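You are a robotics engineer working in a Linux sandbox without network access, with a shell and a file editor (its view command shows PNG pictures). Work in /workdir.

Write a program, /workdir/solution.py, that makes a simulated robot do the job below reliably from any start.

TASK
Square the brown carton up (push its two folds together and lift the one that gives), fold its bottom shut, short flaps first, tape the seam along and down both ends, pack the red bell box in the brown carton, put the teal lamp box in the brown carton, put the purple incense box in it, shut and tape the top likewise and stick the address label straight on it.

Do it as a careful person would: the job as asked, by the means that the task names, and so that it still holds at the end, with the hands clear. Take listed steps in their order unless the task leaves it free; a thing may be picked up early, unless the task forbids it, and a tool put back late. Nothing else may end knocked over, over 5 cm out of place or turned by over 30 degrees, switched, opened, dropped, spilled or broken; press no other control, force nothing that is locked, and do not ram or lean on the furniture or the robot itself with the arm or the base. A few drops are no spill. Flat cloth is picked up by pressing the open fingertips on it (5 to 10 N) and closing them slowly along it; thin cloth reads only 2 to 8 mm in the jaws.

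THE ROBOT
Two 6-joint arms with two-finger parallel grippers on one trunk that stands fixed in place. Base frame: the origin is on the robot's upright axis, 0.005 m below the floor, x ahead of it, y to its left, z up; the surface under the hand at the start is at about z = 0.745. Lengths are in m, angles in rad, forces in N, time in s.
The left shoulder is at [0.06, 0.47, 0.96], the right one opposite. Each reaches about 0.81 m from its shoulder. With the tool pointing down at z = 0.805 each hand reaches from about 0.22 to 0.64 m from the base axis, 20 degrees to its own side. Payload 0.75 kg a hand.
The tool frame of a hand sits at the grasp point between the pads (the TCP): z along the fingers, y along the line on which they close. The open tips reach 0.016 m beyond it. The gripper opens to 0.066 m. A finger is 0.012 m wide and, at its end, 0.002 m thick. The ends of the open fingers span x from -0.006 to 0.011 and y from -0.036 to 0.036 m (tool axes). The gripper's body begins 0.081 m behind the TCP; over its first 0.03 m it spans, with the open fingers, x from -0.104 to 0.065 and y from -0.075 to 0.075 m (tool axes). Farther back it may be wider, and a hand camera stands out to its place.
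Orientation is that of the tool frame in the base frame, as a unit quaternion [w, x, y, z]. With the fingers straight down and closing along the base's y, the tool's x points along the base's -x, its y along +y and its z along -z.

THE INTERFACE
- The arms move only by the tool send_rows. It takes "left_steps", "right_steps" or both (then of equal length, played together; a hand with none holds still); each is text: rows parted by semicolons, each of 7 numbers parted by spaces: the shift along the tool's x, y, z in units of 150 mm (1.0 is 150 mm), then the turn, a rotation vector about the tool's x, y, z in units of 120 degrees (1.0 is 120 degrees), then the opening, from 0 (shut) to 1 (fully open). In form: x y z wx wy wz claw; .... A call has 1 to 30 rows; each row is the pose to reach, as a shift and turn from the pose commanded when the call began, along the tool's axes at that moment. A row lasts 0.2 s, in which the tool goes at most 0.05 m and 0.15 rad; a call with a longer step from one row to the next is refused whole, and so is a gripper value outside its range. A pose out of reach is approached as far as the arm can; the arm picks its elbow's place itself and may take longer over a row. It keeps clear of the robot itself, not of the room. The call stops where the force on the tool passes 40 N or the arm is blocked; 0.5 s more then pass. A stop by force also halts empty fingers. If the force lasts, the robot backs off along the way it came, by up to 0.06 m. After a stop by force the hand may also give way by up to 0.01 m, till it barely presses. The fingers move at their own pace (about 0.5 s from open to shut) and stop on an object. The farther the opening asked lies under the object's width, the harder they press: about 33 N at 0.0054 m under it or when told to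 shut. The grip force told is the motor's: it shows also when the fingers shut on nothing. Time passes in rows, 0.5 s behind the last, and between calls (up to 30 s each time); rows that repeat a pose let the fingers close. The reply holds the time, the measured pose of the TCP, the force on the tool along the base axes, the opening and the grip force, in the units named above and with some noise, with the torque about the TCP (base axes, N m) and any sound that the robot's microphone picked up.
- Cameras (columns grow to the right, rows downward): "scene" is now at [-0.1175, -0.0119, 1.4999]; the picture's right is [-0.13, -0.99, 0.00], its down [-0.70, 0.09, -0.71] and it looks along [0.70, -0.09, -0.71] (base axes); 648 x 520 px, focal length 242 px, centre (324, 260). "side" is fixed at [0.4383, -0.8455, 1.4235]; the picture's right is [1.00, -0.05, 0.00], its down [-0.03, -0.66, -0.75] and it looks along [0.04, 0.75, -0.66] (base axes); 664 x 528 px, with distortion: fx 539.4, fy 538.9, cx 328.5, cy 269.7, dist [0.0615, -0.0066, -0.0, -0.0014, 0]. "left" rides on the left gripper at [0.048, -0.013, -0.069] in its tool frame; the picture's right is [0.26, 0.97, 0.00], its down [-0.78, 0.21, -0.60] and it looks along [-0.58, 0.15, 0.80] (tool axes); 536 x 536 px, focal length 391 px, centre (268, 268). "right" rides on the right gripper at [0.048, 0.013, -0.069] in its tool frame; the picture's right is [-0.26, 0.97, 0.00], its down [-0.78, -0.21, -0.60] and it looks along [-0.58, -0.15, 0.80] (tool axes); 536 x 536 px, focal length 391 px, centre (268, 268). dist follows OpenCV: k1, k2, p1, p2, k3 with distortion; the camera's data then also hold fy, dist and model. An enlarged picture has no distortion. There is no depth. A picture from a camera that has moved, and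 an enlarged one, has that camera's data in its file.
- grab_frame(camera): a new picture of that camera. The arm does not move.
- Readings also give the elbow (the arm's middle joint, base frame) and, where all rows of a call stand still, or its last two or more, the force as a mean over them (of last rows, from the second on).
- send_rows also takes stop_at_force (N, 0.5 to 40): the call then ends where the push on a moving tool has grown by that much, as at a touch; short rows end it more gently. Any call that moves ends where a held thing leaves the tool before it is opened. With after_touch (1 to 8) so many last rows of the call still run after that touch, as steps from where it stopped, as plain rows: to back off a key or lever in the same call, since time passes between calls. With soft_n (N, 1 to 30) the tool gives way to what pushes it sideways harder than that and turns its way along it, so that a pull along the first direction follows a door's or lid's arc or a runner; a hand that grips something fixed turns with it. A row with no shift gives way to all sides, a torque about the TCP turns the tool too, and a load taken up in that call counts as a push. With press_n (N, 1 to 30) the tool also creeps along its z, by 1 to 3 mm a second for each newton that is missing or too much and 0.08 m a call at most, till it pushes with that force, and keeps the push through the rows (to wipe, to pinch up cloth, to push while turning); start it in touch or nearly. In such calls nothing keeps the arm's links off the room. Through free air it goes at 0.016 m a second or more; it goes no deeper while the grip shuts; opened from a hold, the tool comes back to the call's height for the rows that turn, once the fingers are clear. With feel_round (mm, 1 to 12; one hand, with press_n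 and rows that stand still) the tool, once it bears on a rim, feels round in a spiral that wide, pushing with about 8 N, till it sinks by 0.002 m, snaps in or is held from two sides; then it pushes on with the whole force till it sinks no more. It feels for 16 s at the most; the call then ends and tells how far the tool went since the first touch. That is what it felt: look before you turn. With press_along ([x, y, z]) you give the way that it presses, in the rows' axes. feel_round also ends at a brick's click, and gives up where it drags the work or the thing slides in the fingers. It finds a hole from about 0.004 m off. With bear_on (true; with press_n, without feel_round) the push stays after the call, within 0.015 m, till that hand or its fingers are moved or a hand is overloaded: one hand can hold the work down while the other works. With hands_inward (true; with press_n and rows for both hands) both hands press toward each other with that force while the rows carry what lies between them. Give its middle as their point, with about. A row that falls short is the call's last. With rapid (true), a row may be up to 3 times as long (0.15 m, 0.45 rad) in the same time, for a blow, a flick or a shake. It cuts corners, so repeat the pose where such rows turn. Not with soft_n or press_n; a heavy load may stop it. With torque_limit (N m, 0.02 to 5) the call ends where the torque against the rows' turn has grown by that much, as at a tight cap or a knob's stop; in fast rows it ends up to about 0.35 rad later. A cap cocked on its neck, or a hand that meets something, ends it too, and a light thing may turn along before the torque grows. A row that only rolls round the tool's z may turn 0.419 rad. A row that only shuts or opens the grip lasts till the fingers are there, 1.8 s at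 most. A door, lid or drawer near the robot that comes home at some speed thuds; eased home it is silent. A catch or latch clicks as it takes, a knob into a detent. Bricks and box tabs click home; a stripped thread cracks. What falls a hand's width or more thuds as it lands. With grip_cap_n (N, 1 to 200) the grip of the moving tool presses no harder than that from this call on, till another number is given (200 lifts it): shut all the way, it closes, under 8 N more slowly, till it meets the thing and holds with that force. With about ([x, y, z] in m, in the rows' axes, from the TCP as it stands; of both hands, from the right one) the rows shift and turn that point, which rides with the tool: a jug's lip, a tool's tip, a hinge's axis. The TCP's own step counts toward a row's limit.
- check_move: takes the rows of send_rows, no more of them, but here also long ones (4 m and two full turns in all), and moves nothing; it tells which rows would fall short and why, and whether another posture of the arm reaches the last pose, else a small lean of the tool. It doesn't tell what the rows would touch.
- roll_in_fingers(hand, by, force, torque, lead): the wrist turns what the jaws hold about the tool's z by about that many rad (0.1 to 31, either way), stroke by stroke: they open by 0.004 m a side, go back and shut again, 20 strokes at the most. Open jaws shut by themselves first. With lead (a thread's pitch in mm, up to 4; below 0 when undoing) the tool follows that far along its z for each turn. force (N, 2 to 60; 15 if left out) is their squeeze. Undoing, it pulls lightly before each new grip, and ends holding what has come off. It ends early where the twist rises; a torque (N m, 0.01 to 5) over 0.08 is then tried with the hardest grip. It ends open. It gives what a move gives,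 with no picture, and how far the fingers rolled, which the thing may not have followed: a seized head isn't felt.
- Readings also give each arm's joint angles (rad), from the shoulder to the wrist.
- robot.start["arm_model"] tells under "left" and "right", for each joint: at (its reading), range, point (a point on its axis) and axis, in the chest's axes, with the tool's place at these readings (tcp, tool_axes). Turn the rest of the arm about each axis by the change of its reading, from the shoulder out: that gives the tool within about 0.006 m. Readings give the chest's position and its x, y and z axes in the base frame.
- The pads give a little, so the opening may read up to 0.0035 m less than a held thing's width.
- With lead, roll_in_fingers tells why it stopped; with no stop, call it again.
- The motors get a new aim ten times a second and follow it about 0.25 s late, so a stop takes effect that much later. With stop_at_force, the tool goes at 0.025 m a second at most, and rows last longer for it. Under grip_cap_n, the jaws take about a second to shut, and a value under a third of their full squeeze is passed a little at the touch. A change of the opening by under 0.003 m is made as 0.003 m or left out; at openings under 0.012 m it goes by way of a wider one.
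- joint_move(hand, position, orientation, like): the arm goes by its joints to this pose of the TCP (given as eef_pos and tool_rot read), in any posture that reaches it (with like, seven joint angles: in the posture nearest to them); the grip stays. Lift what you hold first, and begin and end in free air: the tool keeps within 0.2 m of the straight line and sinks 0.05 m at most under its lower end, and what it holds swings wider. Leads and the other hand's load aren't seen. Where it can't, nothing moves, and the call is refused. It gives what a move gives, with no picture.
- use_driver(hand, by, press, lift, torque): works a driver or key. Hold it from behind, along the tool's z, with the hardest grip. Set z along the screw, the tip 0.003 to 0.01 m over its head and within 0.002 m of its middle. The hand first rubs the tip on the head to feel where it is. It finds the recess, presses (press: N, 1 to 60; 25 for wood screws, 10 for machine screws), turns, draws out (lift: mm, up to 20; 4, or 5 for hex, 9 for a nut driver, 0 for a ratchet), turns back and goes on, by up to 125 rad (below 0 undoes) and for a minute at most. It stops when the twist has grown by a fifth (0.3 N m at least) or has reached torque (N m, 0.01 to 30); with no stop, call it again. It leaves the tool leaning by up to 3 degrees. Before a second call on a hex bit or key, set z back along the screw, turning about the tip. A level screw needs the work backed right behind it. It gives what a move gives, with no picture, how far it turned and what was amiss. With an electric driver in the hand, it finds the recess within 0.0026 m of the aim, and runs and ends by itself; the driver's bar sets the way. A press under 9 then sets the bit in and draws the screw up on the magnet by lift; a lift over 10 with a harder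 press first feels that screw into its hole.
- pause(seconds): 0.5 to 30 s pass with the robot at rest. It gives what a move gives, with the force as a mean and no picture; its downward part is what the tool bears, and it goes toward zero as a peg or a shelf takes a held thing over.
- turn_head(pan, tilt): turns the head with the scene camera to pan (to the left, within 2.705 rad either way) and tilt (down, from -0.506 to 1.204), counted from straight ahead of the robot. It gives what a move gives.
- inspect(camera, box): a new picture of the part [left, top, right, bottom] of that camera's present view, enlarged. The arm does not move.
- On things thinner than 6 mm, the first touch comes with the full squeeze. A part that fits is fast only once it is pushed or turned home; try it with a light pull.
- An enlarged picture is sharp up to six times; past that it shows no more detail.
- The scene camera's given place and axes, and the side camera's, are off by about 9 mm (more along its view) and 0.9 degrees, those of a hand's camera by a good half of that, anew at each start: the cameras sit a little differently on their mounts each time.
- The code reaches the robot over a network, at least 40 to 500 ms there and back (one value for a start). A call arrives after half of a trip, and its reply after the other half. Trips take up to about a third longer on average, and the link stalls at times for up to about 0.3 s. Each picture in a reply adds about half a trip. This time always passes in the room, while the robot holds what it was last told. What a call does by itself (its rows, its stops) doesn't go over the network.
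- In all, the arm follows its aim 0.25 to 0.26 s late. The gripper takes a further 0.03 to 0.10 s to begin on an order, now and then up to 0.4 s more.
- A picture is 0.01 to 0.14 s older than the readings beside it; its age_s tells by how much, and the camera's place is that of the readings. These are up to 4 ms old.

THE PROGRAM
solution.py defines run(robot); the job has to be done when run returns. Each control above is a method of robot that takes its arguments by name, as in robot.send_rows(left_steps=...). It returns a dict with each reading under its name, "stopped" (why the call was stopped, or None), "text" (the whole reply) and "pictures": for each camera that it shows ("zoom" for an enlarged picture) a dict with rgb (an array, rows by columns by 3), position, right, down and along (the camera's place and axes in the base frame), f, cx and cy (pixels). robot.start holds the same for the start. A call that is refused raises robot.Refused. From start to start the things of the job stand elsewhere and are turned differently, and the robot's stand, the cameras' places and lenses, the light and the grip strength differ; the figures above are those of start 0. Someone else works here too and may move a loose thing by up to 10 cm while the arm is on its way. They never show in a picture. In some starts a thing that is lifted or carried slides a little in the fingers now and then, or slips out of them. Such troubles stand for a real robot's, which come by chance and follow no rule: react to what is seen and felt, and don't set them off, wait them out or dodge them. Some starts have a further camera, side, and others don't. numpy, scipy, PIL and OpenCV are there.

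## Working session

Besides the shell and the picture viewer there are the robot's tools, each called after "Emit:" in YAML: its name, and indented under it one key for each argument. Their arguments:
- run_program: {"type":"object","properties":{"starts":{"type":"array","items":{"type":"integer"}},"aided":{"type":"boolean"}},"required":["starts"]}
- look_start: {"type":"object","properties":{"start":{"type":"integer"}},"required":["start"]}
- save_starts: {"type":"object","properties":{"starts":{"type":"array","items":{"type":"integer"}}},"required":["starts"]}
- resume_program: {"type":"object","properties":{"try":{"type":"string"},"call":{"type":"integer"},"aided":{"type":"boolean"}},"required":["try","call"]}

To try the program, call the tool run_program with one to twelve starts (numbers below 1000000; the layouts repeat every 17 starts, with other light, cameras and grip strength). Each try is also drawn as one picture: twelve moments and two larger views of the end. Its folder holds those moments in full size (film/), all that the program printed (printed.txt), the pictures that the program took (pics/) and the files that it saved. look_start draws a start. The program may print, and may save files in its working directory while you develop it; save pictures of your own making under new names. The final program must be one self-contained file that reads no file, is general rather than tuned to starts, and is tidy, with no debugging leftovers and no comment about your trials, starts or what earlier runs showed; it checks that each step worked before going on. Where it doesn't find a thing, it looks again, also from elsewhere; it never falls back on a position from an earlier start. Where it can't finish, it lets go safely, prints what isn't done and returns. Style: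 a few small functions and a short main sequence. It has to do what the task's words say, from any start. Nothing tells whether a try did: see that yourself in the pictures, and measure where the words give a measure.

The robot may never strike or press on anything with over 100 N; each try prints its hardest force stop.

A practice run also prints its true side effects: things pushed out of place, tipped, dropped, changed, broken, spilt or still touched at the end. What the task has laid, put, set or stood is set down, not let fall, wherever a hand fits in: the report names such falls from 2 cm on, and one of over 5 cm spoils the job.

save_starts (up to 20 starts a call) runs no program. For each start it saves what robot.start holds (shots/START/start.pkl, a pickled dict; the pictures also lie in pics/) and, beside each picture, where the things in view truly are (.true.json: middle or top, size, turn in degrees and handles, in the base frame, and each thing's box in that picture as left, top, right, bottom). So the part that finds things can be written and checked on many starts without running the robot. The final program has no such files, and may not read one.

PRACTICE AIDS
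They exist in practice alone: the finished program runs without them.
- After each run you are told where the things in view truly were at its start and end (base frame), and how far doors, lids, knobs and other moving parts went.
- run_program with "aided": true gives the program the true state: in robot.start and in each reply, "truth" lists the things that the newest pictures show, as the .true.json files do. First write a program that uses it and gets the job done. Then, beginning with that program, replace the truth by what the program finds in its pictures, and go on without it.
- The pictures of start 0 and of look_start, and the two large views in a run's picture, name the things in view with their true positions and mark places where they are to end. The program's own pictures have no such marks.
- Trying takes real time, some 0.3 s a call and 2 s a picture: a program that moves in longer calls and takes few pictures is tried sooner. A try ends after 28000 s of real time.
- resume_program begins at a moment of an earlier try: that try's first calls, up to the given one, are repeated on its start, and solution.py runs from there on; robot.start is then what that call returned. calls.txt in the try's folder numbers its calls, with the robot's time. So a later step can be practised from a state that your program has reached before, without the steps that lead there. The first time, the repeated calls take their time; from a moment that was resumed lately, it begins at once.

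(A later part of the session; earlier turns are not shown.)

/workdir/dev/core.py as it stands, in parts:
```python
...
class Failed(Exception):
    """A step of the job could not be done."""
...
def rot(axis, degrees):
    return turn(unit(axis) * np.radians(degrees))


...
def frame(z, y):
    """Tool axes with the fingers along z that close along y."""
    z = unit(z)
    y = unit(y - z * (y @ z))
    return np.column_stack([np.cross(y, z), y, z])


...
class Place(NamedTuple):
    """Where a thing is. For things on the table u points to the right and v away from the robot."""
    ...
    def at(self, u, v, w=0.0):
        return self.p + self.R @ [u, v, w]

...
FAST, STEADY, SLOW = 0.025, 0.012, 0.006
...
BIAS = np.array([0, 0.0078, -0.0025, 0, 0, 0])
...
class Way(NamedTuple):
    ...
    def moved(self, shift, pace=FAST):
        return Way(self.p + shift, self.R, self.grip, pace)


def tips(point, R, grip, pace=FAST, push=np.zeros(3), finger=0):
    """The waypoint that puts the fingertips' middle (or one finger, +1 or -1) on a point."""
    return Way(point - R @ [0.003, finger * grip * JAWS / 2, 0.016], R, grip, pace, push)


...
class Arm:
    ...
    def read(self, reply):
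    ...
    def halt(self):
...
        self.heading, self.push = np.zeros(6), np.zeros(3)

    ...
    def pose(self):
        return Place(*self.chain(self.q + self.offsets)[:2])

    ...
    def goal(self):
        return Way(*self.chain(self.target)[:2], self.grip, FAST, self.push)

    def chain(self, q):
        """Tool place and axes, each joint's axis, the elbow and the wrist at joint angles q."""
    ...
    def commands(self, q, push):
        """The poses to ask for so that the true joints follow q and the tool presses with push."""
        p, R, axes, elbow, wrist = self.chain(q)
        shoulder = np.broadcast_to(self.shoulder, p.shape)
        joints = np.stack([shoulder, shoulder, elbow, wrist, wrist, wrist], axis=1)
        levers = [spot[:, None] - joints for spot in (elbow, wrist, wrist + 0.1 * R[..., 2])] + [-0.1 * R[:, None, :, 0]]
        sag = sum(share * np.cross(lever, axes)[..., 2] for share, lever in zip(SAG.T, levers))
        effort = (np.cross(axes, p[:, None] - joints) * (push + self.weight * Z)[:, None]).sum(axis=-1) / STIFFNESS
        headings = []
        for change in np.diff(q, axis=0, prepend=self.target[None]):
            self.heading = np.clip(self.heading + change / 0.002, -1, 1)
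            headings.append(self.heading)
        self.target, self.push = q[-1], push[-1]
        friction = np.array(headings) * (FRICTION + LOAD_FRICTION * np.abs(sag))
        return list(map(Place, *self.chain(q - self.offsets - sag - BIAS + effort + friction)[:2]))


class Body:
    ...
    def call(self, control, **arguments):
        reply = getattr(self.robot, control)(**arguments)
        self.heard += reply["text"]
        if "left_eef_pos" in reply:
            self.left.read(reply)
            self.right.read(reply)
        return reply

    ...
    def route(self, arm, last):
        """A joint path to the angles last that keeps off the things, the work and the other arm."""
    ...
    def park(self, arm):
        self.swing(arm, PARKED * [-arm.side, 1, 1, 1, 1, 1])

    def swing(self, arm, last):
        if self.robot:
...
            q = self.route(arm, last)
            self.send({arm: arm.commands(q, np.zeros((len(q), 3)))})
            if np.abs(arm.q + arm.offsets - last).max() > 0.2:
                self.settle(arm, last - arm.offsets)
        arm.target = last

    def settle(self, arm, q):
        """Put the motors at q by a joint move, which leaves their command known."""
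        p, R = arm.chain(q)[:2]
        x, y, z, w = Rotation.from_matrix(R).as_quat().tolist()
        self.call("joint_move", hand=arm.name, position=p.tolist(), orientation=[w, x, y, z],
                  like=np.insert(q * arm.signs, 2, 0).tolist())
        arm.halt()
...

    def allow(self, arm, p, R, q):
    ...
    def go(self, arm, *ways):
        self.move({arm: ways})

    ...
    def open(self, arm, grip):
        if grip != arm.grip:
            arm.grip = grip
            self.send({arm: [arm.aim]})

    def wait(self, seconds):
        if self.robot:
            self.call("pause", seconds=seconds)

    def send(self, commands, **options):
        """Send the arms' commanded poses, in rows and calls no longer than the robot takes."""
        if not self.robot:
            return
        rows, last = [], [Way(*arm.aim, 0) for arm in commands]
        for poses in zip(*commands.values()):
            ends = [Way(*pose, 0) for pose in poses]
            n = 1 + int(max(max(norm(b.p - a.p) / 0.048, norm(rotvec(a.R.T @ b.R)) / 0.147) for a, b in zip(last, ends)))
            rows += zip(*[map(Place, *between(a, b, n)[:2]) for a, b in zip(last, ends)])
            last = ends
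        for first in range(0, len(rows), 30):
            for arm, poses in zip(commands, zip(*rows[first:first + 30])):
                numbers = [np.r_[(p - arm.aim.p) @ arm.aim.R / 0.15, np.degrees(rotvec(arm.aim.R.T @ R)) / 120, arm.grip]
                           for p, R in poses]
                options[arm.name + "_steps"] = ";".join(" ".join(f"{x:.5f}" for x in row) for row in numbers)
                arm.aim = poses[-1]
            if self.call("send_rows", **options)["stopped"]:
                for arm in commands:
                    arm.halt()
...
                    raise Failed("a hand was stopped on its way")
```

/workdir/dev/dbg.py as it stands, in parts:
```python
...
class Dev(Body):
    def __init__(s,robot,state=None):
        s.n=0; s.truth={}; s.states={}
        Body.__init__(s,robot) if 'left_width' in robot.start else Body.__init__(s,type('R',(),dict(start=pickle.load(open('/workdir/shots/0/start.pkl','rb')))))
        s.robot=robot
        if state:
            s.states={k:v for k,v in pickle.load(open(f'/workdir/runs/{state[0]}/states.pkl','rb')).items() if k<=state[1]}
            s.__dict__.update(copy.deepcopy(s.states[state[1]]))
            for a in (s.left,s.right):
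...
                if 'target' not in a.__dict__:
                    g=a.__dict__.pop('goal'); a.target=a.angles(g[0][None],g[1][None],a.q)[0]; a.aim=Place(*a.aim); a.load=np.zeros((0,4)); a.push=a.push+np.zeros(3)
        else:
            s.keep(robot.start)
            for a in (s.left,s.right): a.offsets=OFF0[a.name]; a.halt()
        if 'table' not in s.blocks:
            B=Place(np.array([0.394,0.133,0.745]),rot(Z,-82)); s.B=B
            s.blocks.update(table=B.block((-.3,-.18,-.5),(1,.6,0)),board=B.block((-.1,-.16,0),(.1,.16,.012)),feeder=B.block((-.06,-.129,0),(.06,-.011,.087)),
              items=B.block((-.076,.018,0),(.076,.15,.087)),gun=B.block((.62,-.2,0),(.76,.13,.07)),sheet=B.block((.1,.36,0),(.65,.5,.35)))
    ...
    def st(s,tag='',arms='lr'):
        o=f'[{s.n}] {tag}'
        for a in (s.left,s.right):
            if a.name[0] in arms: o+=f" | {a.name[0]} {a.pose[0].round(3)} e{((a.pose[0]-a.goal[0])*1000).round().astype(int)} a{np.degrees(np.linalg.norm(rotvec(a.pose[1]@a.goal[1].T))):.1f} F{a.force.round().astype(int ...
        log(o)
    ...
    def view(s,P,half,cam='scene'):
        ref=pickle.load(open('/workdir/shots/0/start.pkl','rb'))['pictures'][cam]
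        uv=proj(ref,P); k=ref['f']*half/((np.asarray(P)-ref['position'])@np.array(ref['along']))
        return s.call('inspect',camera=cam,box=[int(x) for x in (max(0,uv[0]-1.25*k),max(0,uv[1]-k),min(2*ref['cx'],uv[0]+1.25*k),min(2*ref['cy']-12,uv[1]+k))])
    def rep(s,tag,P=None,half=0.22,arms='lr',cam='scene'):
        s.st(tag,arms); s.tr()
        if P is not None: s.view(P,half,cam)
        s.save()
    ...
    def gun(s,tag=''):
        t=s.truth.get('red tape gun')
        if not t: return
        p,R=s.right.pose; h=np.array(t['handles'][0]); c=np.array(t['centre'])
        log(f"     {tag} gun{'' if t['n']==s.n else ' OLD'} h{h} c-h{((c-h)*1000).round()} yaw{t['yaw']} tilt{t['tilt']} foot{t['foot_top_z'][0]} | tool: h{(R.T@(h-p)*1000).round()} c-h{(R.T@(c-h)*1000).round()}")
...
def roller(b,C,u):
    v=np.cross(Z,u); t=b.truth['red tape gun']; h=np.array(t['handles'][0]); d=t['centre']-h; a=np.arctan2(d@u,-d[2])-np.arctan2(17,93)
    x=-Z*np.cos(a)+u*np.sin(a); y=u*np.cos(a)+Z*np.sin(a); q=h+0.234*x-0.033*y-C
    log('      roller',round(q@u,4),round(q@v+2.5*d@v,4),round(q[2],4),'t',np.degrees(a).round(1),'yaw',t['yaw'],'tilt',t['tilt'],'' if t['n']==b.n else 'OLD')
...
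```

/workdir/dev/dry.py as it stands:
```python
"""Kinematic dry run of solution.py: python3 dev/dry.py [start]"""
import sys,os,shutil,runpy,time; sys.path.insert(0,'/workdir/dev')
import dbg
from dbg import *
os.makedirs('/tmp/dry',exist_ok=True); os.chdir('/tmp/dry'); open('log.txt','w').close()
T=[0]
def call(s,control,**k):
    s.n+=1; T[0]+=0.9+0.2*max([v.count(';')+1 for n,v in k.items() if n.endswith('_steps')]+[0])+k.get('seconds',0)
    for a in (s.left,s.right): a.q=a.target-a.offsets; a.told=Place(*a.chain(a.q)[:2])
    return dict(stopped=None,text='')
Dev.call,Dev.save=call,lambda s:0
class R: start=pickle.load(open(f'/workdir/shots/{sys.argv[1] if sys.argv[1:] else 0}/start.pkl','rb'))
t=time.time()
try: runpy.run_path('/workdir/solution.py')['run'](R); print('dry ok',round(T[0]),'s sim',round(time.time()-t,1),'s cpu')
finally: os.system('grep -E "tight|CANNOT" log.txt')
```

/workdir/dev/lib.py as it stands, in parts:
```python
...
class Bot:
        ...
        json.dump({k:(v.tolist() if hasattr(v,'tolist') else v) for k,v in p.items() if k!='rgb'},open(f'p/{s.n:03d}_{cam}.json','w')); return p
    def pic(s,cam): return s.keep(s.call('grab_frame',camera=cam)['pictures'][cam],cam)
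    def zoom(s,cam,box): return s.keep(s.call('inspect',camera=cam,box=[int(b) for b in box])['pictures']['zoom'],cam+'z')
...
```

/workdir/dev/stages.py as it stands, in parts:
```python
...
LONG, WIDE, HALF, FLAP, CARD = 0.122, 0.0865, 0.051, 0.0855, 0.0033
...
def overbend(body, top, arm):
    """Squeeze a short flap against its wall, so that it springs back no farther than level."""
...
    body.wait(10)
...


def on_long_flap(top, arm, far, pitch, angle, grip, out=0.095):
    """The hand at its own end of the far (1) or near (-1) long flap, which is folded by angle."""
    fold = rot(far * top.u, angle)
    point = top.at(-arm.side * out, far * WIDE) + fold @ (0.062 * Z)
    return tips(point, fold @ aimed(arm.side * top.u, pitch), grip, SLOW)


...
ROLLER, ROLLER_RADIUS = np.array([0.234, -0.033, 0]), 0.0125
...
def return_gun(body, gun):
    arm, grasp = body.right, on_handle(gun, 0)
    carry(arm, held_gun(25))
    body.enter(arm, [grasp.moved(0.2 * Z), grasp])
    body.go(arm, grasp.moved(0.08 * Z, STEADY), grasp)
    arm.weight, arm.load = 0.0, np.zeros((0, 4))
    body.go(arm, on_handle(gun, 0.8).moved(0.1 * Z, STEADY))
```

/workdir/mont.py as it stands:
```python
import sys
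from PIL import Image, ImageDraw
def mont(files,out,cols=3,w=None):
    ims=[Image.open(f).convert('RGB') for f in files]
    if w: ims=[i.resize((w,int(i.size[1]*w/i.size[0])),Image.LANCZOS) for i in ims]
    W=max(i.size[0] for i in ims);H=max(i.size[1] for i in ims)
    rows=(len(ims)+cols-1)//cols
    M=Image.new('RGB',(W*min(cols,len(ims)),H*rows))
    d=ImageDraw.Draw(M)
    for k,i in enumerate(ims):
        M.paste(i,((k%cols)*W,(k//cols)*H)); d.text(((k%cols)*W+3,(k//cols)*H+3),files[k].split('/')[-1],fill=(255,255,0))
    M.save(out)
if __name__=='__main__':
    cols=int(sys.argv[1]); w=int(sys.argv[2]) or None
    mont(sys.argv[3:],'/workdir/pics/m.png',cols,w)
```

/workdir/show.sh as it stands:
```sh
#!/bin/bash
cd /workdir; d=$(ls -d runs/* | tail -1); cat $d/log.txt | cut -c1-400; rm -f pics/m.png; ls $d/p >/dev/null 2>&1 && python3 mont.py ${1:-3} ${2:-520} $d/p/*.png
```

View /workdir/pics/m.png

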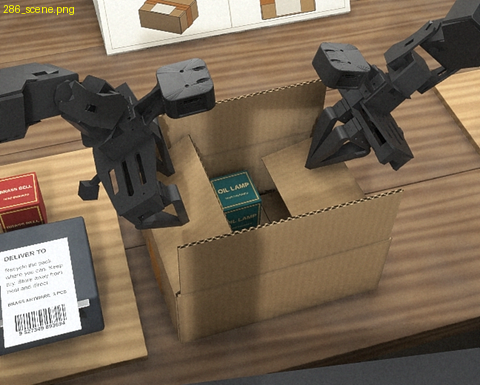

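```bash
cd /workdir; python3 - <<'E'
s=open('dev/stages.py').read()
a=s.index("    R, side = rot(top.u, 20)"); b=s.index("def on_long_flap")
s=s[:a]+'''    astride = tips(top.at(-arm.side * 0.1125, 0.035, -0.039), rot(top.u, 20) @ frame(-Z, -top.u), 0.8, SLOW)
    body.go(arm, astride.moved(0.1 * Z), astride)
    body.open(arm, 0.36)
    body.wait(10)
    body.go(arm, astride.moved(0.09 * Z, SLOW), astride.moved(0.13 * Z - 0.08 * arm.side * top.u))


'''+s[b:]
open('dev/stages.py','w').write(s)
s=open('dev/core.py').read()
s=s.replace('''                for arm in commands:
                    arm.halt()
                raise Failed("a hand was stopped on its way")''','''                for arm in commands:
                    arm.halt()
                if len(rows) > 1:
                    raise Failed("a hand was stopped on its way")''')
s=s.replace('''        self.aim, self.target = self.told, self.q + self.offsets
''','''        """After a stop the robot's own command is known only roughly."""
        self.aim, self.target, self.unsure = self.told, self.q + self.offsets, True
''').replace("        arm.aim = Place(p, R)\n","        arm.aim, arm.unsure = Place(p, R), False\n")
s=s.replace('''        if self.robot:
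            q = self.route(arm, last)''','''        if self.robot:
            if arm.unsure:
                self.settle(arm, arm.q - [0, 0.04, 0, 0, 0, 0])
            q = self.route(arm, last)''')
open('dev/core.py','w').write(s)
s=open('dev/dbg.py').read()
s=s.replace("                if 'target' not in a.__dict__:","                a.__dict__.setdefault('unsure',False)\n                if 'target' not in a.__dict__:")
open('dev/dbg.py','w').write(s)
E
python3 dev/dry.py
```

```text
   tight 336 right end [ 0.406 -0.586  0.99 ] reach 0.366-0.431 q [-0.32  0.04  1.76  0.    0.73  2.66] [-0.32  0.37  2.04  0.    1.34  2.66] jerk 0.04 {'table': -59}
dry ok 271 s sim 3.0 s cpu
```

Emit:
resume_program:
  try: "056_start0"
  call: 277
  aided: true

```text
start 0: the program ran to its end; ended at 966 s after 81 calls; force stops 0; side effects: order gun is still touched; picture: runs/058_start0/film.png
truly, at the start (base frame, m): brown carton middle [0.411, -0.132, 0.747], turned -82.0 degrees; red bell box middle [0.431, 0.189, 0.794], turned -82.0 degrees; brown carton inside top [0.367, -0.138, 0.833], turned -82.0 degrees; teal lamp box middle [0.445, 0.09, 0.787], turned -82.0 degrees; purple incense box middle [0.522, 0.151, 0.775], turned -82.0 degrees; address label middle [0.3, 0.12, 0.832], turned -82.0 degrees; label feeder middle [0.325, 0.124, 0.794], turned -82.0 degrees; order board middle [0.394, 0.133, 0.751], turned -82.0 degrees; brown carton back bottom flap middle [0.342, -0.313, 0.756], turned to 0.0 degrees (shut 90.0, open 0.0); brown carton front bottom flap middle [0.318, -0.145, 0.747], turned to 0.0 degrees (shut 90.0, open 0.0); brown carton back wall middle [0.435, -0.3, 0.756], turned to 178.0 degrees (shut 90.0, open 0.0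); brown carton left bottom flap middle [0.317, -0.11, 0.753], turned to 0.0 degrees (shut 90.0, open 0.0); brown carton left wall middle [0.406, -0.097, 0.753], turned to 2.0 degrees (shut 90.0, open 0.0); brown carton right bottom flap middle [0.351, -0.348, 0.75], turned to -0.0 degrees (shut 90.0, open 0.0); brown carton right wall middle [0.44, -0.335, 0.75], turned to 2.0 degrees (shut 90.0, open 0.0); brown carton left top flap middle [0.495, -0.085, 0.753], turned to 0.0 degrees (shut 90.0, open 0.0)
truly, at the end (base frame, m): brown carton middle [0.46, -0.133, 0.797], turned -64.0 degrees; red bell box middle [0.437, 0.152, 0.794], turned -82.0 degrees; purple incense box middle [0.38, -0.22, 0.77], turned -63.0 degrees; address label middle [0.3, 0.12, 0.832], turned -82.0 degrees; red tape gun middle [0.326, -0.059, 1.088], turned 122.0 degrees; brown carton left top flap middle [0.35, -0.102, 0.843], turned to 91.3 degrees (shut 90.0, open 0.0); brown carton front top flap middle [0.421, -0.152, 0.848], turned to 90.2 degrees (shut 90.0, open 0.0); brown carton back top flap middle [0.345, -0.196, 0.848], turned to 90.3 degrees (shut 90.0, open 0.0); brown carton left wall middle [0.33, -0.064, 0.797], turned to 87.8 degrees (shut 90.0, open 0.0); brown carton right top flap middle [0.416, -0.245, 0.844], turned to 90.0 degrees (shut 90.0, open 0.0); brown carton back wall middle [0.306, -0.215, 0.797], turned to 92.2 degrees (shut 90.0, open 0.0); label feeder middle [0.325, 0.124, 0.794], turned -82.0 degrees; brown carton left bottom flap middle [0.35, -0.103, 0.75], turned to 89.7 degrees (shut 90.0, open 0.0); brown carton front bottom flap middle [0.421, -0.152, 0.747], turned to 90.0 degrees (shut 90.0, open 0.0); brown carton back bottom flap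 middle [0.345, -0.196, 0.747], turned to 90.0 degrees (shut 90.0, open 0.0); brown carton right wall middle [0.436, -0.283, 0.797], turned to 87.8 degrees (shut 90.0, open 0.0)
truly, parts that move: brown carton back bottom flap turns from 90 (shut) to 0 (open) degrees: 0 at the start, 0 to 90.1 on the way, 90 at the end; brown carton front bottom flap turns from 90 (shut) to 0 (open) degrees: 0 at the start, 0 to 90 on the way, 90 at the end; brown carton back wall turns from 90 (shut) to 0 (open) degrees: 178 at the start, 92.2 to 178 on the way, 92.2 at the end; brown carton left bottom flap turns from 90 (shut) to 0 (open) degrees: 0 at the start, 0 to 89.8 on the way, 89.7 at the end; brown carton left wall turns from 90 (shut) to 0 (open) degrees: 2 at the start, 2 to 87.8 on the way, 87.8 at the end; brown carton right bottom flap turns from 90 (shut) to 0 (open) degrees: -0 at the start, -0 to 89.8 on the way, 89.7 at the end; brown carton right wall turns from 90 (shut) to 0 (open) degrees: 2 at the start, 2 to 87.8 on the way, 87.8 at the end; brown carton left top flap turns from 90 (shut) to 0 (open) degrees: 0 at the start, 0 to 150.5 on the way, 91.3 at the end
```

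```bash
cd /workdir; ./show.sh 3 480 | sed -E 's/(bbf|fbf|lbf|rbf|rw)=[0-9]+ //g'
```

```text
   box [ 0.3655 -0.127   0.849 ] -82.0 off [0. 0.] 0.0
[285] short | l [ 0.353 -0.033  0.909] e[1 0 1] a0.2 F[ 10 -14  -3] w65.9 r0.50 | r [ 0.418 -0.204  0.857] e[1 3 4] a0.6 F[-9 -2  6] w0.0 r0.40
      carton [0.454, -0.108, 0.797] yaw-80.0 tilt90 ltf=54 lw=88 rtf=102 
[289] send_rows: stopped in row 1 (left hand): the held thing left the tool; the commanded pose is now the measured one []
[292] bent | l [0.372 0.068 0.971] e[ 1  0 15] a1.9 F[  8 -16   2] w52.5 r0.51 | r [ 0.418 -0.204  0.856] e[1 3 3] a0.6 F[-1  0  1] w0.0 r0.40
      carton [0.454, -0.111, 0.797] yaw-80.0 tilt90 ltf=92 lw=88 rtf=102 
   box [ 0.369  -0.1285  0.849 ] -80.0 off [2. 3.] 2.0
[301] slid | l [0.372 0.069 0.971] e[ 1  1 15] a1.7 F[  9 -16   2] w52.5 r0.51 | r [ 0.368 -0.353  0.926] e[-2  3  5] a0.9 F[-11   1   1] w33.7 r0.40
      carton [0.447, -0.131, 0.797] yaw-61.0 tilt90 ltf=92 lw=88 rtf=61 
   box [ 0.3725 -0.176   0.849 ] -61.0 off [-5.  0.] 1.0
[305] hold | l [0.372 0.069 0.971] e[ 1  1 15] a1.7 F[  9 -15   1] w52.5 r0.51 | r [ 0.447 -0.227  0.862] e[-2  5  9] a1.2 F[0 1 7] w0.0 r0.47
      carton [0.447, -0.131, 0.797] yaw-61.0 tilt90 ltf=92 rtf=94 
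[315] near | l [ 0.258 -0.053  0.904] e[0 0 1] a0.5 F[  6 -11  -7] w33.7 r0.37 | r [ 0.448 -0.229  0.861] e[-1  4  8] a1.2 F[-1  0  7] w0.0 r0.47
      carton [0.449, -0.131, 0.797] yaw-62.0 tilt90 btf=38 ltf=92 lw=88 rtf=96 
   box [ 0.374  -0.1745  0.849 ] -62.0 off [-1.  2.] -1.0
[323] far | l [ 0.258 -0.052  0.904] e[0 0 1] a0.5 F[  6 -11  -7] w33.7 r0.37 | r [ 0.433 -0.259  0.868] e[-3  3  7] a0.9 F[3 1 4] w2.6 r0.35
      carton [0.452, -0.127, 0.799] yaw-61.0 tilt90 btf=38 ftf=76 ltf=92 lw=88 rtf=89 
   box [ 0.378 -0.172  0.849] -61.0 off [-0.  5.] 1.0
[331] shut | l [ 0.342 -0.103  0.866] e[2 0 1] a1.0 F[-2  2 18] w65.9 r0.45 | r [ 0.466 -0.315  0.877] e[-2  3  6] a0.8 F[-10   2   5] w16.3 r0.38
      carton [0.46, -0.132, 0.797] yaw-64.0 tilt90 btf=90 ftf=90 ltf=91 lw=88 rtf=90 
   tight 337 right end [ 0.406 -0.586  0.99 ] reach 0.366-0.431 q [-0.32  0.04  1.76  0.    0.73  2.66] [-0.32  0.37  2.04  0.    1.34  2.66] jerk 0.04 {'table': -59}
      gun h[ 0.375 -0.592  0.997] c-h[ 85.  32. -27.] yaw9.0 tilt17 foot0.896 | tool: h[-25.   3.  -4.] c-h[ 89. -19.  28.]
      gun h[ 0.488 -0.396  1.19 ] c-h[ 12. -13. -94.] yaw35.0 tilt93 foot0.941 | tool: h[-31.  -3.  13.] c-h[ 93. -17. -14.]
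Place(p=array([-0.0329,  0.    ,  0.0102]), R=array([[ 0.9848,  0.    , -0.1736],
       [ 0.    , -1.    ,  0.    ],
       [-0.1736,  0.    , -0.9848]]))
   box [ 0.383 -0.172  0.849] -64.0 off [2. 4.] -3.0
[341] plumb | l [ 0.342 -0.103  0.866] e[2 0 1] a1.0 F[ 0  0 17] w65.9 r0.45 | r [ 0.48  -0.397  1.157] e[-5  2  7] a0.9 F[13  0 -4] w21.8 r0.30
      carton [0.46, -0.132, 0.797] yaw-64.0 tilt90 btf=90 ftf=90 ltf=91 lw=88 rtf=90 
[343] send_rows: None ['heard: rip, rip, rip']
[344] send_rows: None ['heard: rip, rip, rip, rip']
[345] send_rows: None ['heard: rip, rip']
[348] send_rows: None ['heard: rip, rip, rip, rip, rip']
[356] send_rows: None ['heard: snap']
[356] taped | l [0.467 0.387 1.156] e[ 1  0 -1] a0.2 F[11 -3  3] w65.9 r0.46 | r [ 0.313 -0.046  1.149] e[-4  1  8] a0.9 F[ 2 13 -7] w21.8 r0.38
      carton [0.46, -0.133, 0.797] yaw-64.0 tilt90 btf=90 ftf=90 ltf=91 lw=88 rtf=90 
      gun h[ 0.32  -0.047  1.182] c-h[  6. -12. -94.] yaw122.0 tilt90 foot0.932 | tool: h[-31.  -4.  12.] c-h[ 92. -14. -17.]
```

View /workdir/pics/m.png

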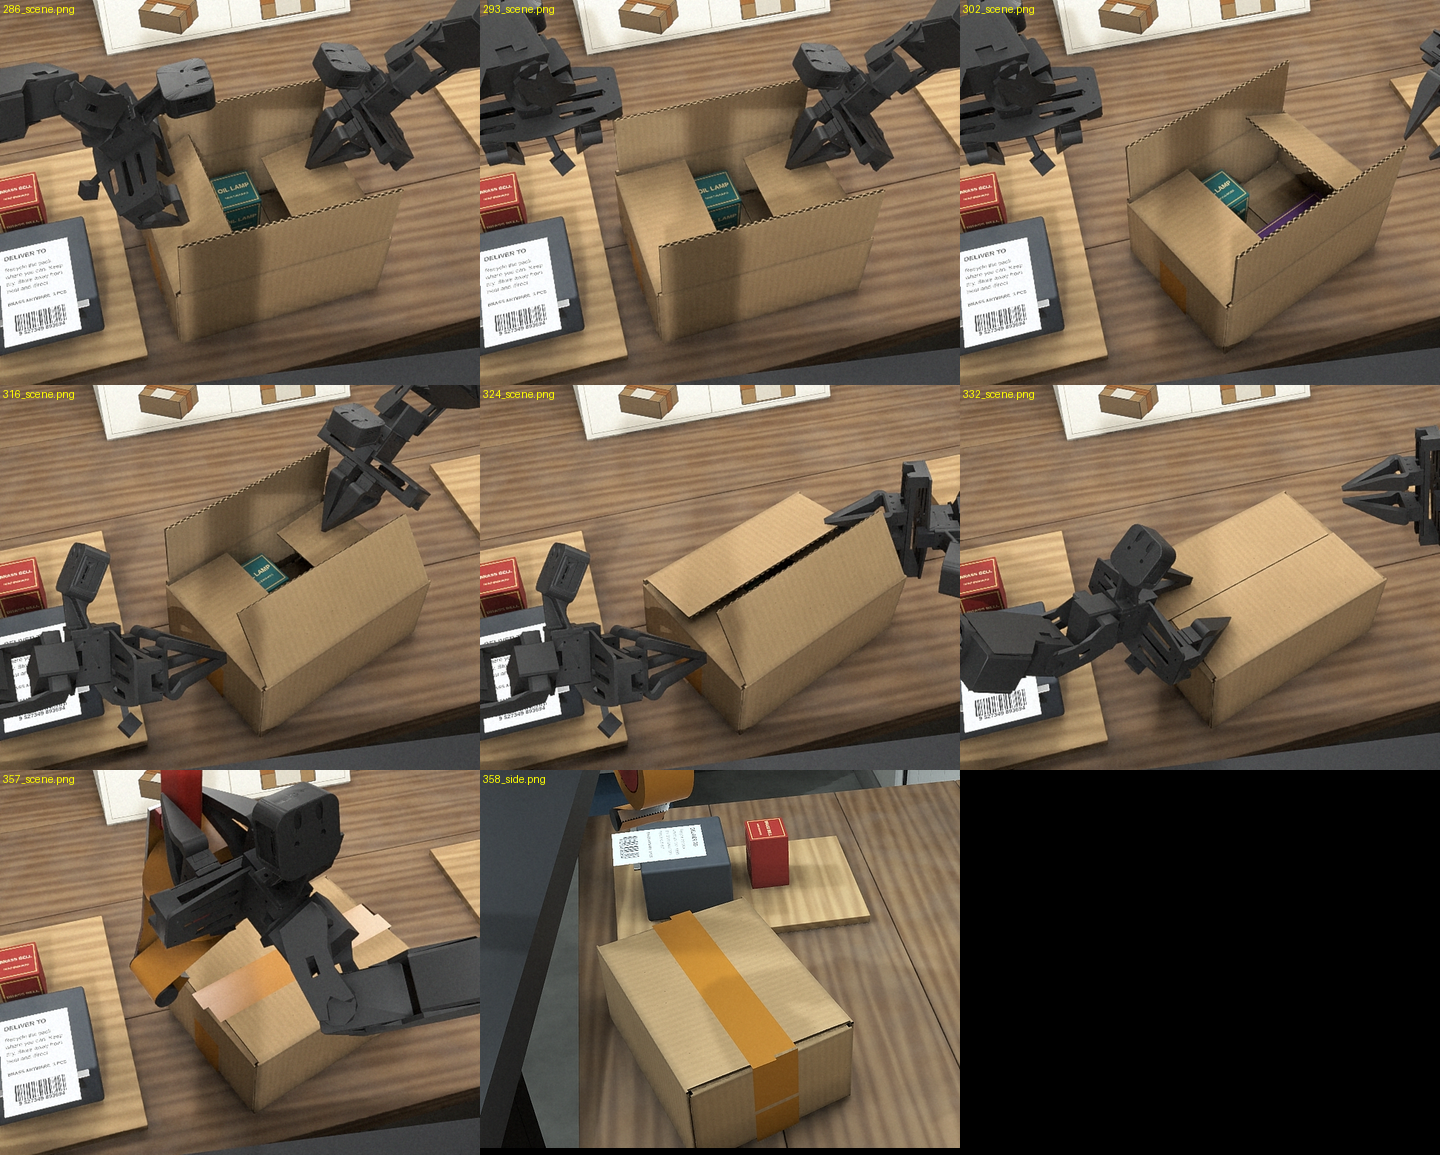

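```bash
cd /workdir
python3 - <<'E'
import sys; sys.path.insert(0,'dev')
from dbg import *
S=pickle.load(open('runs/058_start0/states.pkl','rb'))
for n in range(346,356): print(n,S[n]['left'].pose.p.round(3),S[n]['right'].pose.p.round(3))
s=open('dev/core.py').read()
s=s.replace("        return list(map(Place, *self.chain(q - self.offsets - sag - BIAS + effort + friction)[:2]))","        asked = q - self.offsets - sag - BIAS + effort + friction\n        self.asked = asked[-1]\n        return list(map(Place, *self.chain(asked)[:2]))")
s=s.replace('''            if np.abs(arm.q + arm.offsets - last).max() > 0.2:
                self.settle(arm, last - arm.offsets)
''','''            self.settle(arm, arm.asked)
''')
open('dev/core.py','w').write(s)
E
```

```text
346 [ 0.328 -0.077  0.905] [ 0.404 -0.229  1.056]
347 [0.467 0.389 1.158] [ 0.404 -0.228  1.056]
348 [0.466 0.389 1.159] [ 0.352 -0.121  1.056]
349 [0.466 0.389 1.159] [0.25  0.092 0.996]
350 [0.466 0.389 1.159] [0.244 0.106 0.98 ]
351 [ 0.376 -0.101  0.909] [0.243 0.106 0.98 ]
352 [ 0.373 -0.101  0.869] [0.241 0.107 0.978]
353 [ 0.374 -0.102  0.869] [0.243 0.11  0.939]
354 [ 0.372 -0.103  0.91 ] [0.243 0.111 0.937]
355 [0.467 0.387 1.156] [0.243 0.111 0.937]
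```

```bash
cd /workdir; python3 - <<'E'
s=open('dev/core.py').read()
s=s.replace("        arm.halt()\n        arm.aim, arm.unsure = Place(p, R), False\n","        arm.aim, arm.target, arm.unsure = Place(p, R), arm.q + arm.offsets, False\n")
open('dev/core.py','w').write(s)
E
cat > solution.py <<'E'
import sys; sys.path.insert(0,'/workdir/dev')
from dbg import *
from stages import *
def run(robot):
    b=Dev(robot,('058_start0',352)); l,r=b.left,b.right; T=0.745; B=b.B; V=np.array([0.33,-0.03,0.85])
    top=Place(np.array([0.383,-0.172,0.849]),rot(Z,-64)); wall=LONG+CARD/2+ROLLER_RADIUS-0.002
    roll=partial(rolling,r,top); z=-0.006
    for t,f in ((64,8),(64,13),(64,18),(67,8),(67,13),(70,8),(70,13),(73,8),(76,8),(76,8),(76,8)):
        b.heard=''; b.go(r,roll(-wall-0.004,z,t),roll(-wall,z,t,f*top.u),roll(-wall,z-0.008,t,f*top.u,0.003)); b.st(f'{t} {f} {z:.3f}','r'); roller(b,top.p,top.u)
        if 'rip' in b.heard.replace('grip',''): z-=0.018
        if z<-0.05: break
    b.view(V,0.15); b.view(V,0.15,'side'); b.call('grab_frame',camera='right')
    b.go(r,roll(-wall-0.012,-0.04,t)); b.go(l,l.goal.moved(0.04*Z)); b.park(l)
    b.go(r,roll(-wall - 0.04, 0.02, 30, pace=STEADY), roll(-wall - 0.04, 0.09, 0, pace=STEADY))
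    return_gun(b,Place(np.array([0.364,-0.585,0.786]),rot(Z,8))); b.gun(); b.park(r); b.rep('end',top.p)
E
python3 dev/dry.py
```

```text
   tight 360 right end [0.239 0.114 0.917] reach 0.468-0.473 q [ 1.53  0.79  1.55  1.04 -1.16 -2.  ] [ 1.54  0.81  1.57  1.05 -1.15 -1.95] jerk 0.03 {'platform': 2}
   tight 361 right end [0.239 0.114 0.917] reach 0.470-0.473 q [ 1.53  0.79  1.55  1.04 -1.16 -2.  ] [ 1.54  0.81  1.57  1.05 -1.15 -1.97] jerk 0.02 {'platform': 2}
   tight 362 right end [0.239 0.114 0.917] reach 0.470-0.473 q [ 1.53  0.79  1.55  1.04 -1.16 -2.  ] [ 1.54  0.81  1.57  1.05 -1.15 -1.97] jerk 0.02 {'platform': 2}
   tight 366 right end [0.234 0.125 0.891] reach 0.472-0.484 q [ 1.54  0.82  1.49  1.04 -1.18 -1.97] [ 1.55  0.9   1.55  1.04 -1.16 -1.97] jerk 0.01 {'platform': -23, 'feeder': 4}
   tight 370 right end [ 0.317 -0.047  1.141] reach 0.376-0.479 q [ 1.34  0.08  1.52  1.01 -1.2  -1.92] [ 1.54  0.86  2.    1.03 -1.09 -0.86] jerk 0.05 {'platform': -13}
   tight 374 right end [ 0.396 -0.581  0.79 ] reach 0.355-0.415 q [-0.32  0.02  1.83 -0.    0.7   2.68] [-0.32  0.36  2.09 -0.    1.3   2.68] jerk 0.04 {'table': -64}
dry ok 74 s sim 0.2 s cpu
```

Emit:
resume_program:
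  try: "058_start0"
  call: 352
  aided: true

```text
start 0: the program ran to its end; ended at 1017 s after 28 calls; force stops 0; side effects: none; picture: runs/059_start0/film.png
truly, at the start (base frame, m): brown carton middle [0.411, -0.132, 0.747], turned -82.0 degrees; red bell box middle [0.431, 0.189, 0.794], turned -82.0 degrees; brown carton inside top [0.367, -0.138, 0.833], turned -82.0 degrees; teal lamp box middle [0.445, 0.09, 0.787], turned -82.0 degrees; purple incense box middle [0.522, 0.151, 0.775], turned -82.0 degrees; address label middle [0.3, 0.12, 0.832], turned -82.0 degrees; label feeder middle [0.325, 0.124, 0.794], turned -82.0 degrees; order board middle [0.394, 0.133, 0.751], turned -82.0 degrees; brown carton back bottom flap middle [0.342, -0.313, 0.756], turned to 0.0 degrees (shut 90.0, open 0.0); brown carton front bottom flap middle [0.318, -0.145, 0.747], turned to 0.0 degrees (shut 90.0, open 0.0); brown carton back wall middle [0.435, -0.3, 0.756], turned to 178.0 degrees (shut 90.0, open 0.0); brown carton left bottom flap middle [0.317, -0.11, 0.753], turned to 0.0 degrees (shut 90.0, open 0.0); brown carton left wall middle [0.406, -0.097, 0.753], turned to 2.0 degrees (shut 90.0, open 0.0); brown carton right bottom flap middle [0.351, -0.348, 0.75], turned to -0.0 degrees (shut 90.0, open 0.0); brown carton right wall middle [0.44, -0.335, 0.75], turned to 2.0 degrees (shut 90.0, open 0.0); brown carton left top flap middle [0.495, -0.085, 0.753], turned to 0.0 degrees (shut 90.0, open 0.0)
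truly, at the end (base frame, m): brown carton middle [0.461, -0.135, 0.797], turned -64.0 degrees; red bell box middle [0.437, 0.152, 0.794], turned -82.0 degrees; purple incense box middle [0.381, -0.221, 0.77], turned -63.0 degrees; address label middle [0.3, 0.12, 0.832], turned -82.0 degrees; brown carton right top flap middle [0.417, -0.247, 0.844], turned to 90.0 degrees (shut 90.0, open 0.0); brown carton right wall middle [0.437, -0.285, 0.797], turned to 87.8 degrees (shut 90.0, open 0.0); brown carton back top flap middle [0.346, -0.197, 0.848], turned to 90.3 degrees (shut 90.0, open 0.0); brown carton front top flap middle [0.422, -0.154, 0.848], turned to 90.3 degrees (shut 90.0, open 0.0); red tape gun middle [0.463, -0.558, 0.786], turned 8.0 degrees; brown carton back wall middle [0.307, -0.216, 0.797], turned to 92.2 degrees (shut 90.0, open 0.0); brown carton right bottom flap middle [0.417, -0.247, 0.75], turned to 89.7 degrees (shut 90.0, open 0.0); tape gun board middle [0.49, -0.55, 0.751], turned -82.0 degrees; brown carton left top flap middle [0.351, -0.104, 0.843], turned to 91.3 degrees (shut 90.0, open 0.0)
truly, parts that move: brown carton back bottom flap turns from 90 (shut) to 0 (open) degrees: 0 at the start, 0 to 90.1 on the way, 90 at the end; brown carton front bottom flap turns from 90 (shut) to 0 (open) degrees: 0 at the start, 0 to 90 on the way, 90 at the end; brown carton back wall turns from 90 (shut) to 0 (open) degrees: 178 at the start, 92.2 to 178 on the way, 92.2 at the end; brown carton left bottom flap turns from 90 (shut) to 0 (open) degrees: 0 at the start, 0 to 89.8 on the way, 89.7 at the end; brown carton left wall turns from 90 (shut) to 0 (open) degrees: 2 at the start, 2 to 87.8 on the way, 87.8 at the end; brown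 carton right bottom flap turns from 90 (shut) to 0 (open) degrees: -0 at the start, -0 to 89.8 on the way, 89.7 at the end; brown carton right wall turns from 90 (shut) to 0 (open) degrees: 2 at the start, 2 to 87.8 on the way, 87.8 at the end; brown carton left top flap turns from 90 (shut) to 0 (open) degrees: 0 at the start, 0 to 150.5 on the way, 91.3 at the end
```

```bash
cd /workdir; ./show.sh 4 400 | sed -E 's/(bbf|fbf|lbf|rbf|rw)=[0-9]+ //g'
```

```text
[353] 64 8 -0.006 | r [0.242 0.099 0.968] e[-5  4 13] a2.9 F[-5  1  1] w22.2 r0.46
      roller -0.1526 -0.0004 -0.0155 t 57.5 yaw -62.0 tilt 91 
[354] 64 13 -0.006 | r [0.246 0.099 0.969] e[-2  3 15] a3.3 F[-8  5  4] w22.2 r0.46
      roller -0.1526 -0.0007 -0.0165 t 56.5 yaw -63.0 tilt 91 
[355] send_rows: None ['right hand out of reach, approached as far as the arm can: row 4 (row 4: the arm would meet the other arm; short by 0.014 m and 0.035 rad)']
[355] 64 18 -0.006 | r [0.248 0.1   0.971] e[ 0  4 17] a3.7 F[ -5  17 -11] w22.6 r0.46
      roller -0.1534 -0.0009 -0.0159 t 56.1 yaw -65.0 tilt 90 
[356] 67 8 -0.006 | r [0.239 0.106 0.987] e[-6  5 42] a4.5 F[-3 -3  1] w22.6 r0.46
      roller -0.1578 -0.0005 0.0062 t 58.1 yaw -63.0 tilt 91 
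[357] 67 13 -0.006 | r [0.238 0.103 0.992] e[-8  3 47] a5.2 F[-5  0  3] w22.6 r0.46
      roller -0.1578 -0.0003 0.0092 t 57.4 yaw -62.0 tilt 91 
[358] 70 8 -0.006 | r [0.237 0.11  0.983] e[-5  5 47] a4.8 F[-3 -1  2] w22.6 r0.47
      roller -0.1571 0.0002 0.0084 t 60.6 yaw -63.0 tilt 91 
[359] 70 13 -0.006 | r [0.24 0.11 0.98] e[-3  5 44] a4.8 F[-3 -5  1] w22.6 r0.47
      roller -0.1574 0.0006 0.0043 t 60.0 yaw -63.0 tilt 91 
[360] 73 8 -0.006 | r [0.238 0.115 0.973] e[-3  5 46] a4.8 F[-1 -4  1] w22.6 r0.47
      roller -0.1548 0.0006 0.0081 t 63.8 yaw -63.0 tilt 92 
   tight 360 right end [0.239 0.114 0.917] reach 0.468-0.473 q [ 1.53  0.79  1.55  1.04 -1.16 -2.  ] [ 1.54  0.81  1.57  1.05 -1.15 -1.95] jerk 0.03 {'platform': 2}
[361] 76 8 -0.006 | r [0.238 0.12  0.964] e[-1  6 47] a4.5 F[-2 -1  0] w22.6 r0.48
      roller -0.1521 0.0003 0.0075 t 66.8 yaw -64.0 tilt 91 
   tight 361 right end [0.239 0.114 0.917] reach 0.470-0.473 q [ 1.53  0.79  1.55  1.04 -1.16 -2.  ] [ 1.54  0.81  1.57  1.05 -1.15 -1.97] jerk 0.02 {'platform': 2}
[362] 76 8 -0.006 | r [0.238 0.12  0.964] e[-1  6 47] a4.5 F[-1 -4  1] w22.6 r0.47
      roller -0.1525 0.0017 0.0077 t 66.9 yaw -64.0 tilt 91 
   tight 362 right end [0.239 0.114 0.917] reach 0.470-0.473 q [ 1.53  0.79  1.55  1.04 -1.16 -2.  ] [ 1.54  0.81  1.57  1.05 -1.15 -1.97] jerk 0.02 {'platform': 2}
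[363] 76 8 -0.006 | r [0.236 0.117 0.961] e[-3  3 44] a4.3 F[ -1 -12   1] w22.6 r0.47
      roller -0.1511 -0.0001 0.0047 t 66.9 yaw -63.0 tilt 91 
   tight 366 right end [0.234 0.125 0.891] reach 0.472-0.484 q [ 1.54  0.82  1.49  1.04 -1.18 -1.97] [ 1.55  0.9   1.55  1.04 -1.16 -1.97] jerk 0.01 {'platform': -23, 'feeder': 4}
   tight 370 right end [ 0.317 -0.047  1.141] reach 0.376-0.479 q [ 1.34  0.08  1.52  1.01 -1.2  -1.92] [ 1.54  0.86  2.    1.03 -1.09 -0.86] jerk 0.05 {'platform': -13}
[371] send_rows: None ['heard: snap']
   tight 374 right end [ 0.396 -0.581  0.79 ] reach 0.355-0.415 q [-0.32  0.02  1.83 -0.    0.7   2.68] [-0.32  0.36  2.09 -0.    1.3   2.68] jerk 0.04 {'table': -64}
      gun h[ 0.373 -0.588  0.786] c-h[90. 30.  0.] yaw8.0 tilt0 foot0.757 | tool: h[-23.   3. 104.] c-h[ 93. -17.   0.]
[379] end | l [0.464 0.39  1.156] e[-2  2 -1] a0.3 F[6 0 0] w65.9 r0.46 | r [ 0.465 -0.388  1.159] e[-1  0  2] a0.3 F[ 1  0 -7] w52.5 r0.46
      carton [0.461, -0.135, 0.797] yaw-64.0 tilt90 btf=90 ftf=90 ltf=91 rtf=90 
```

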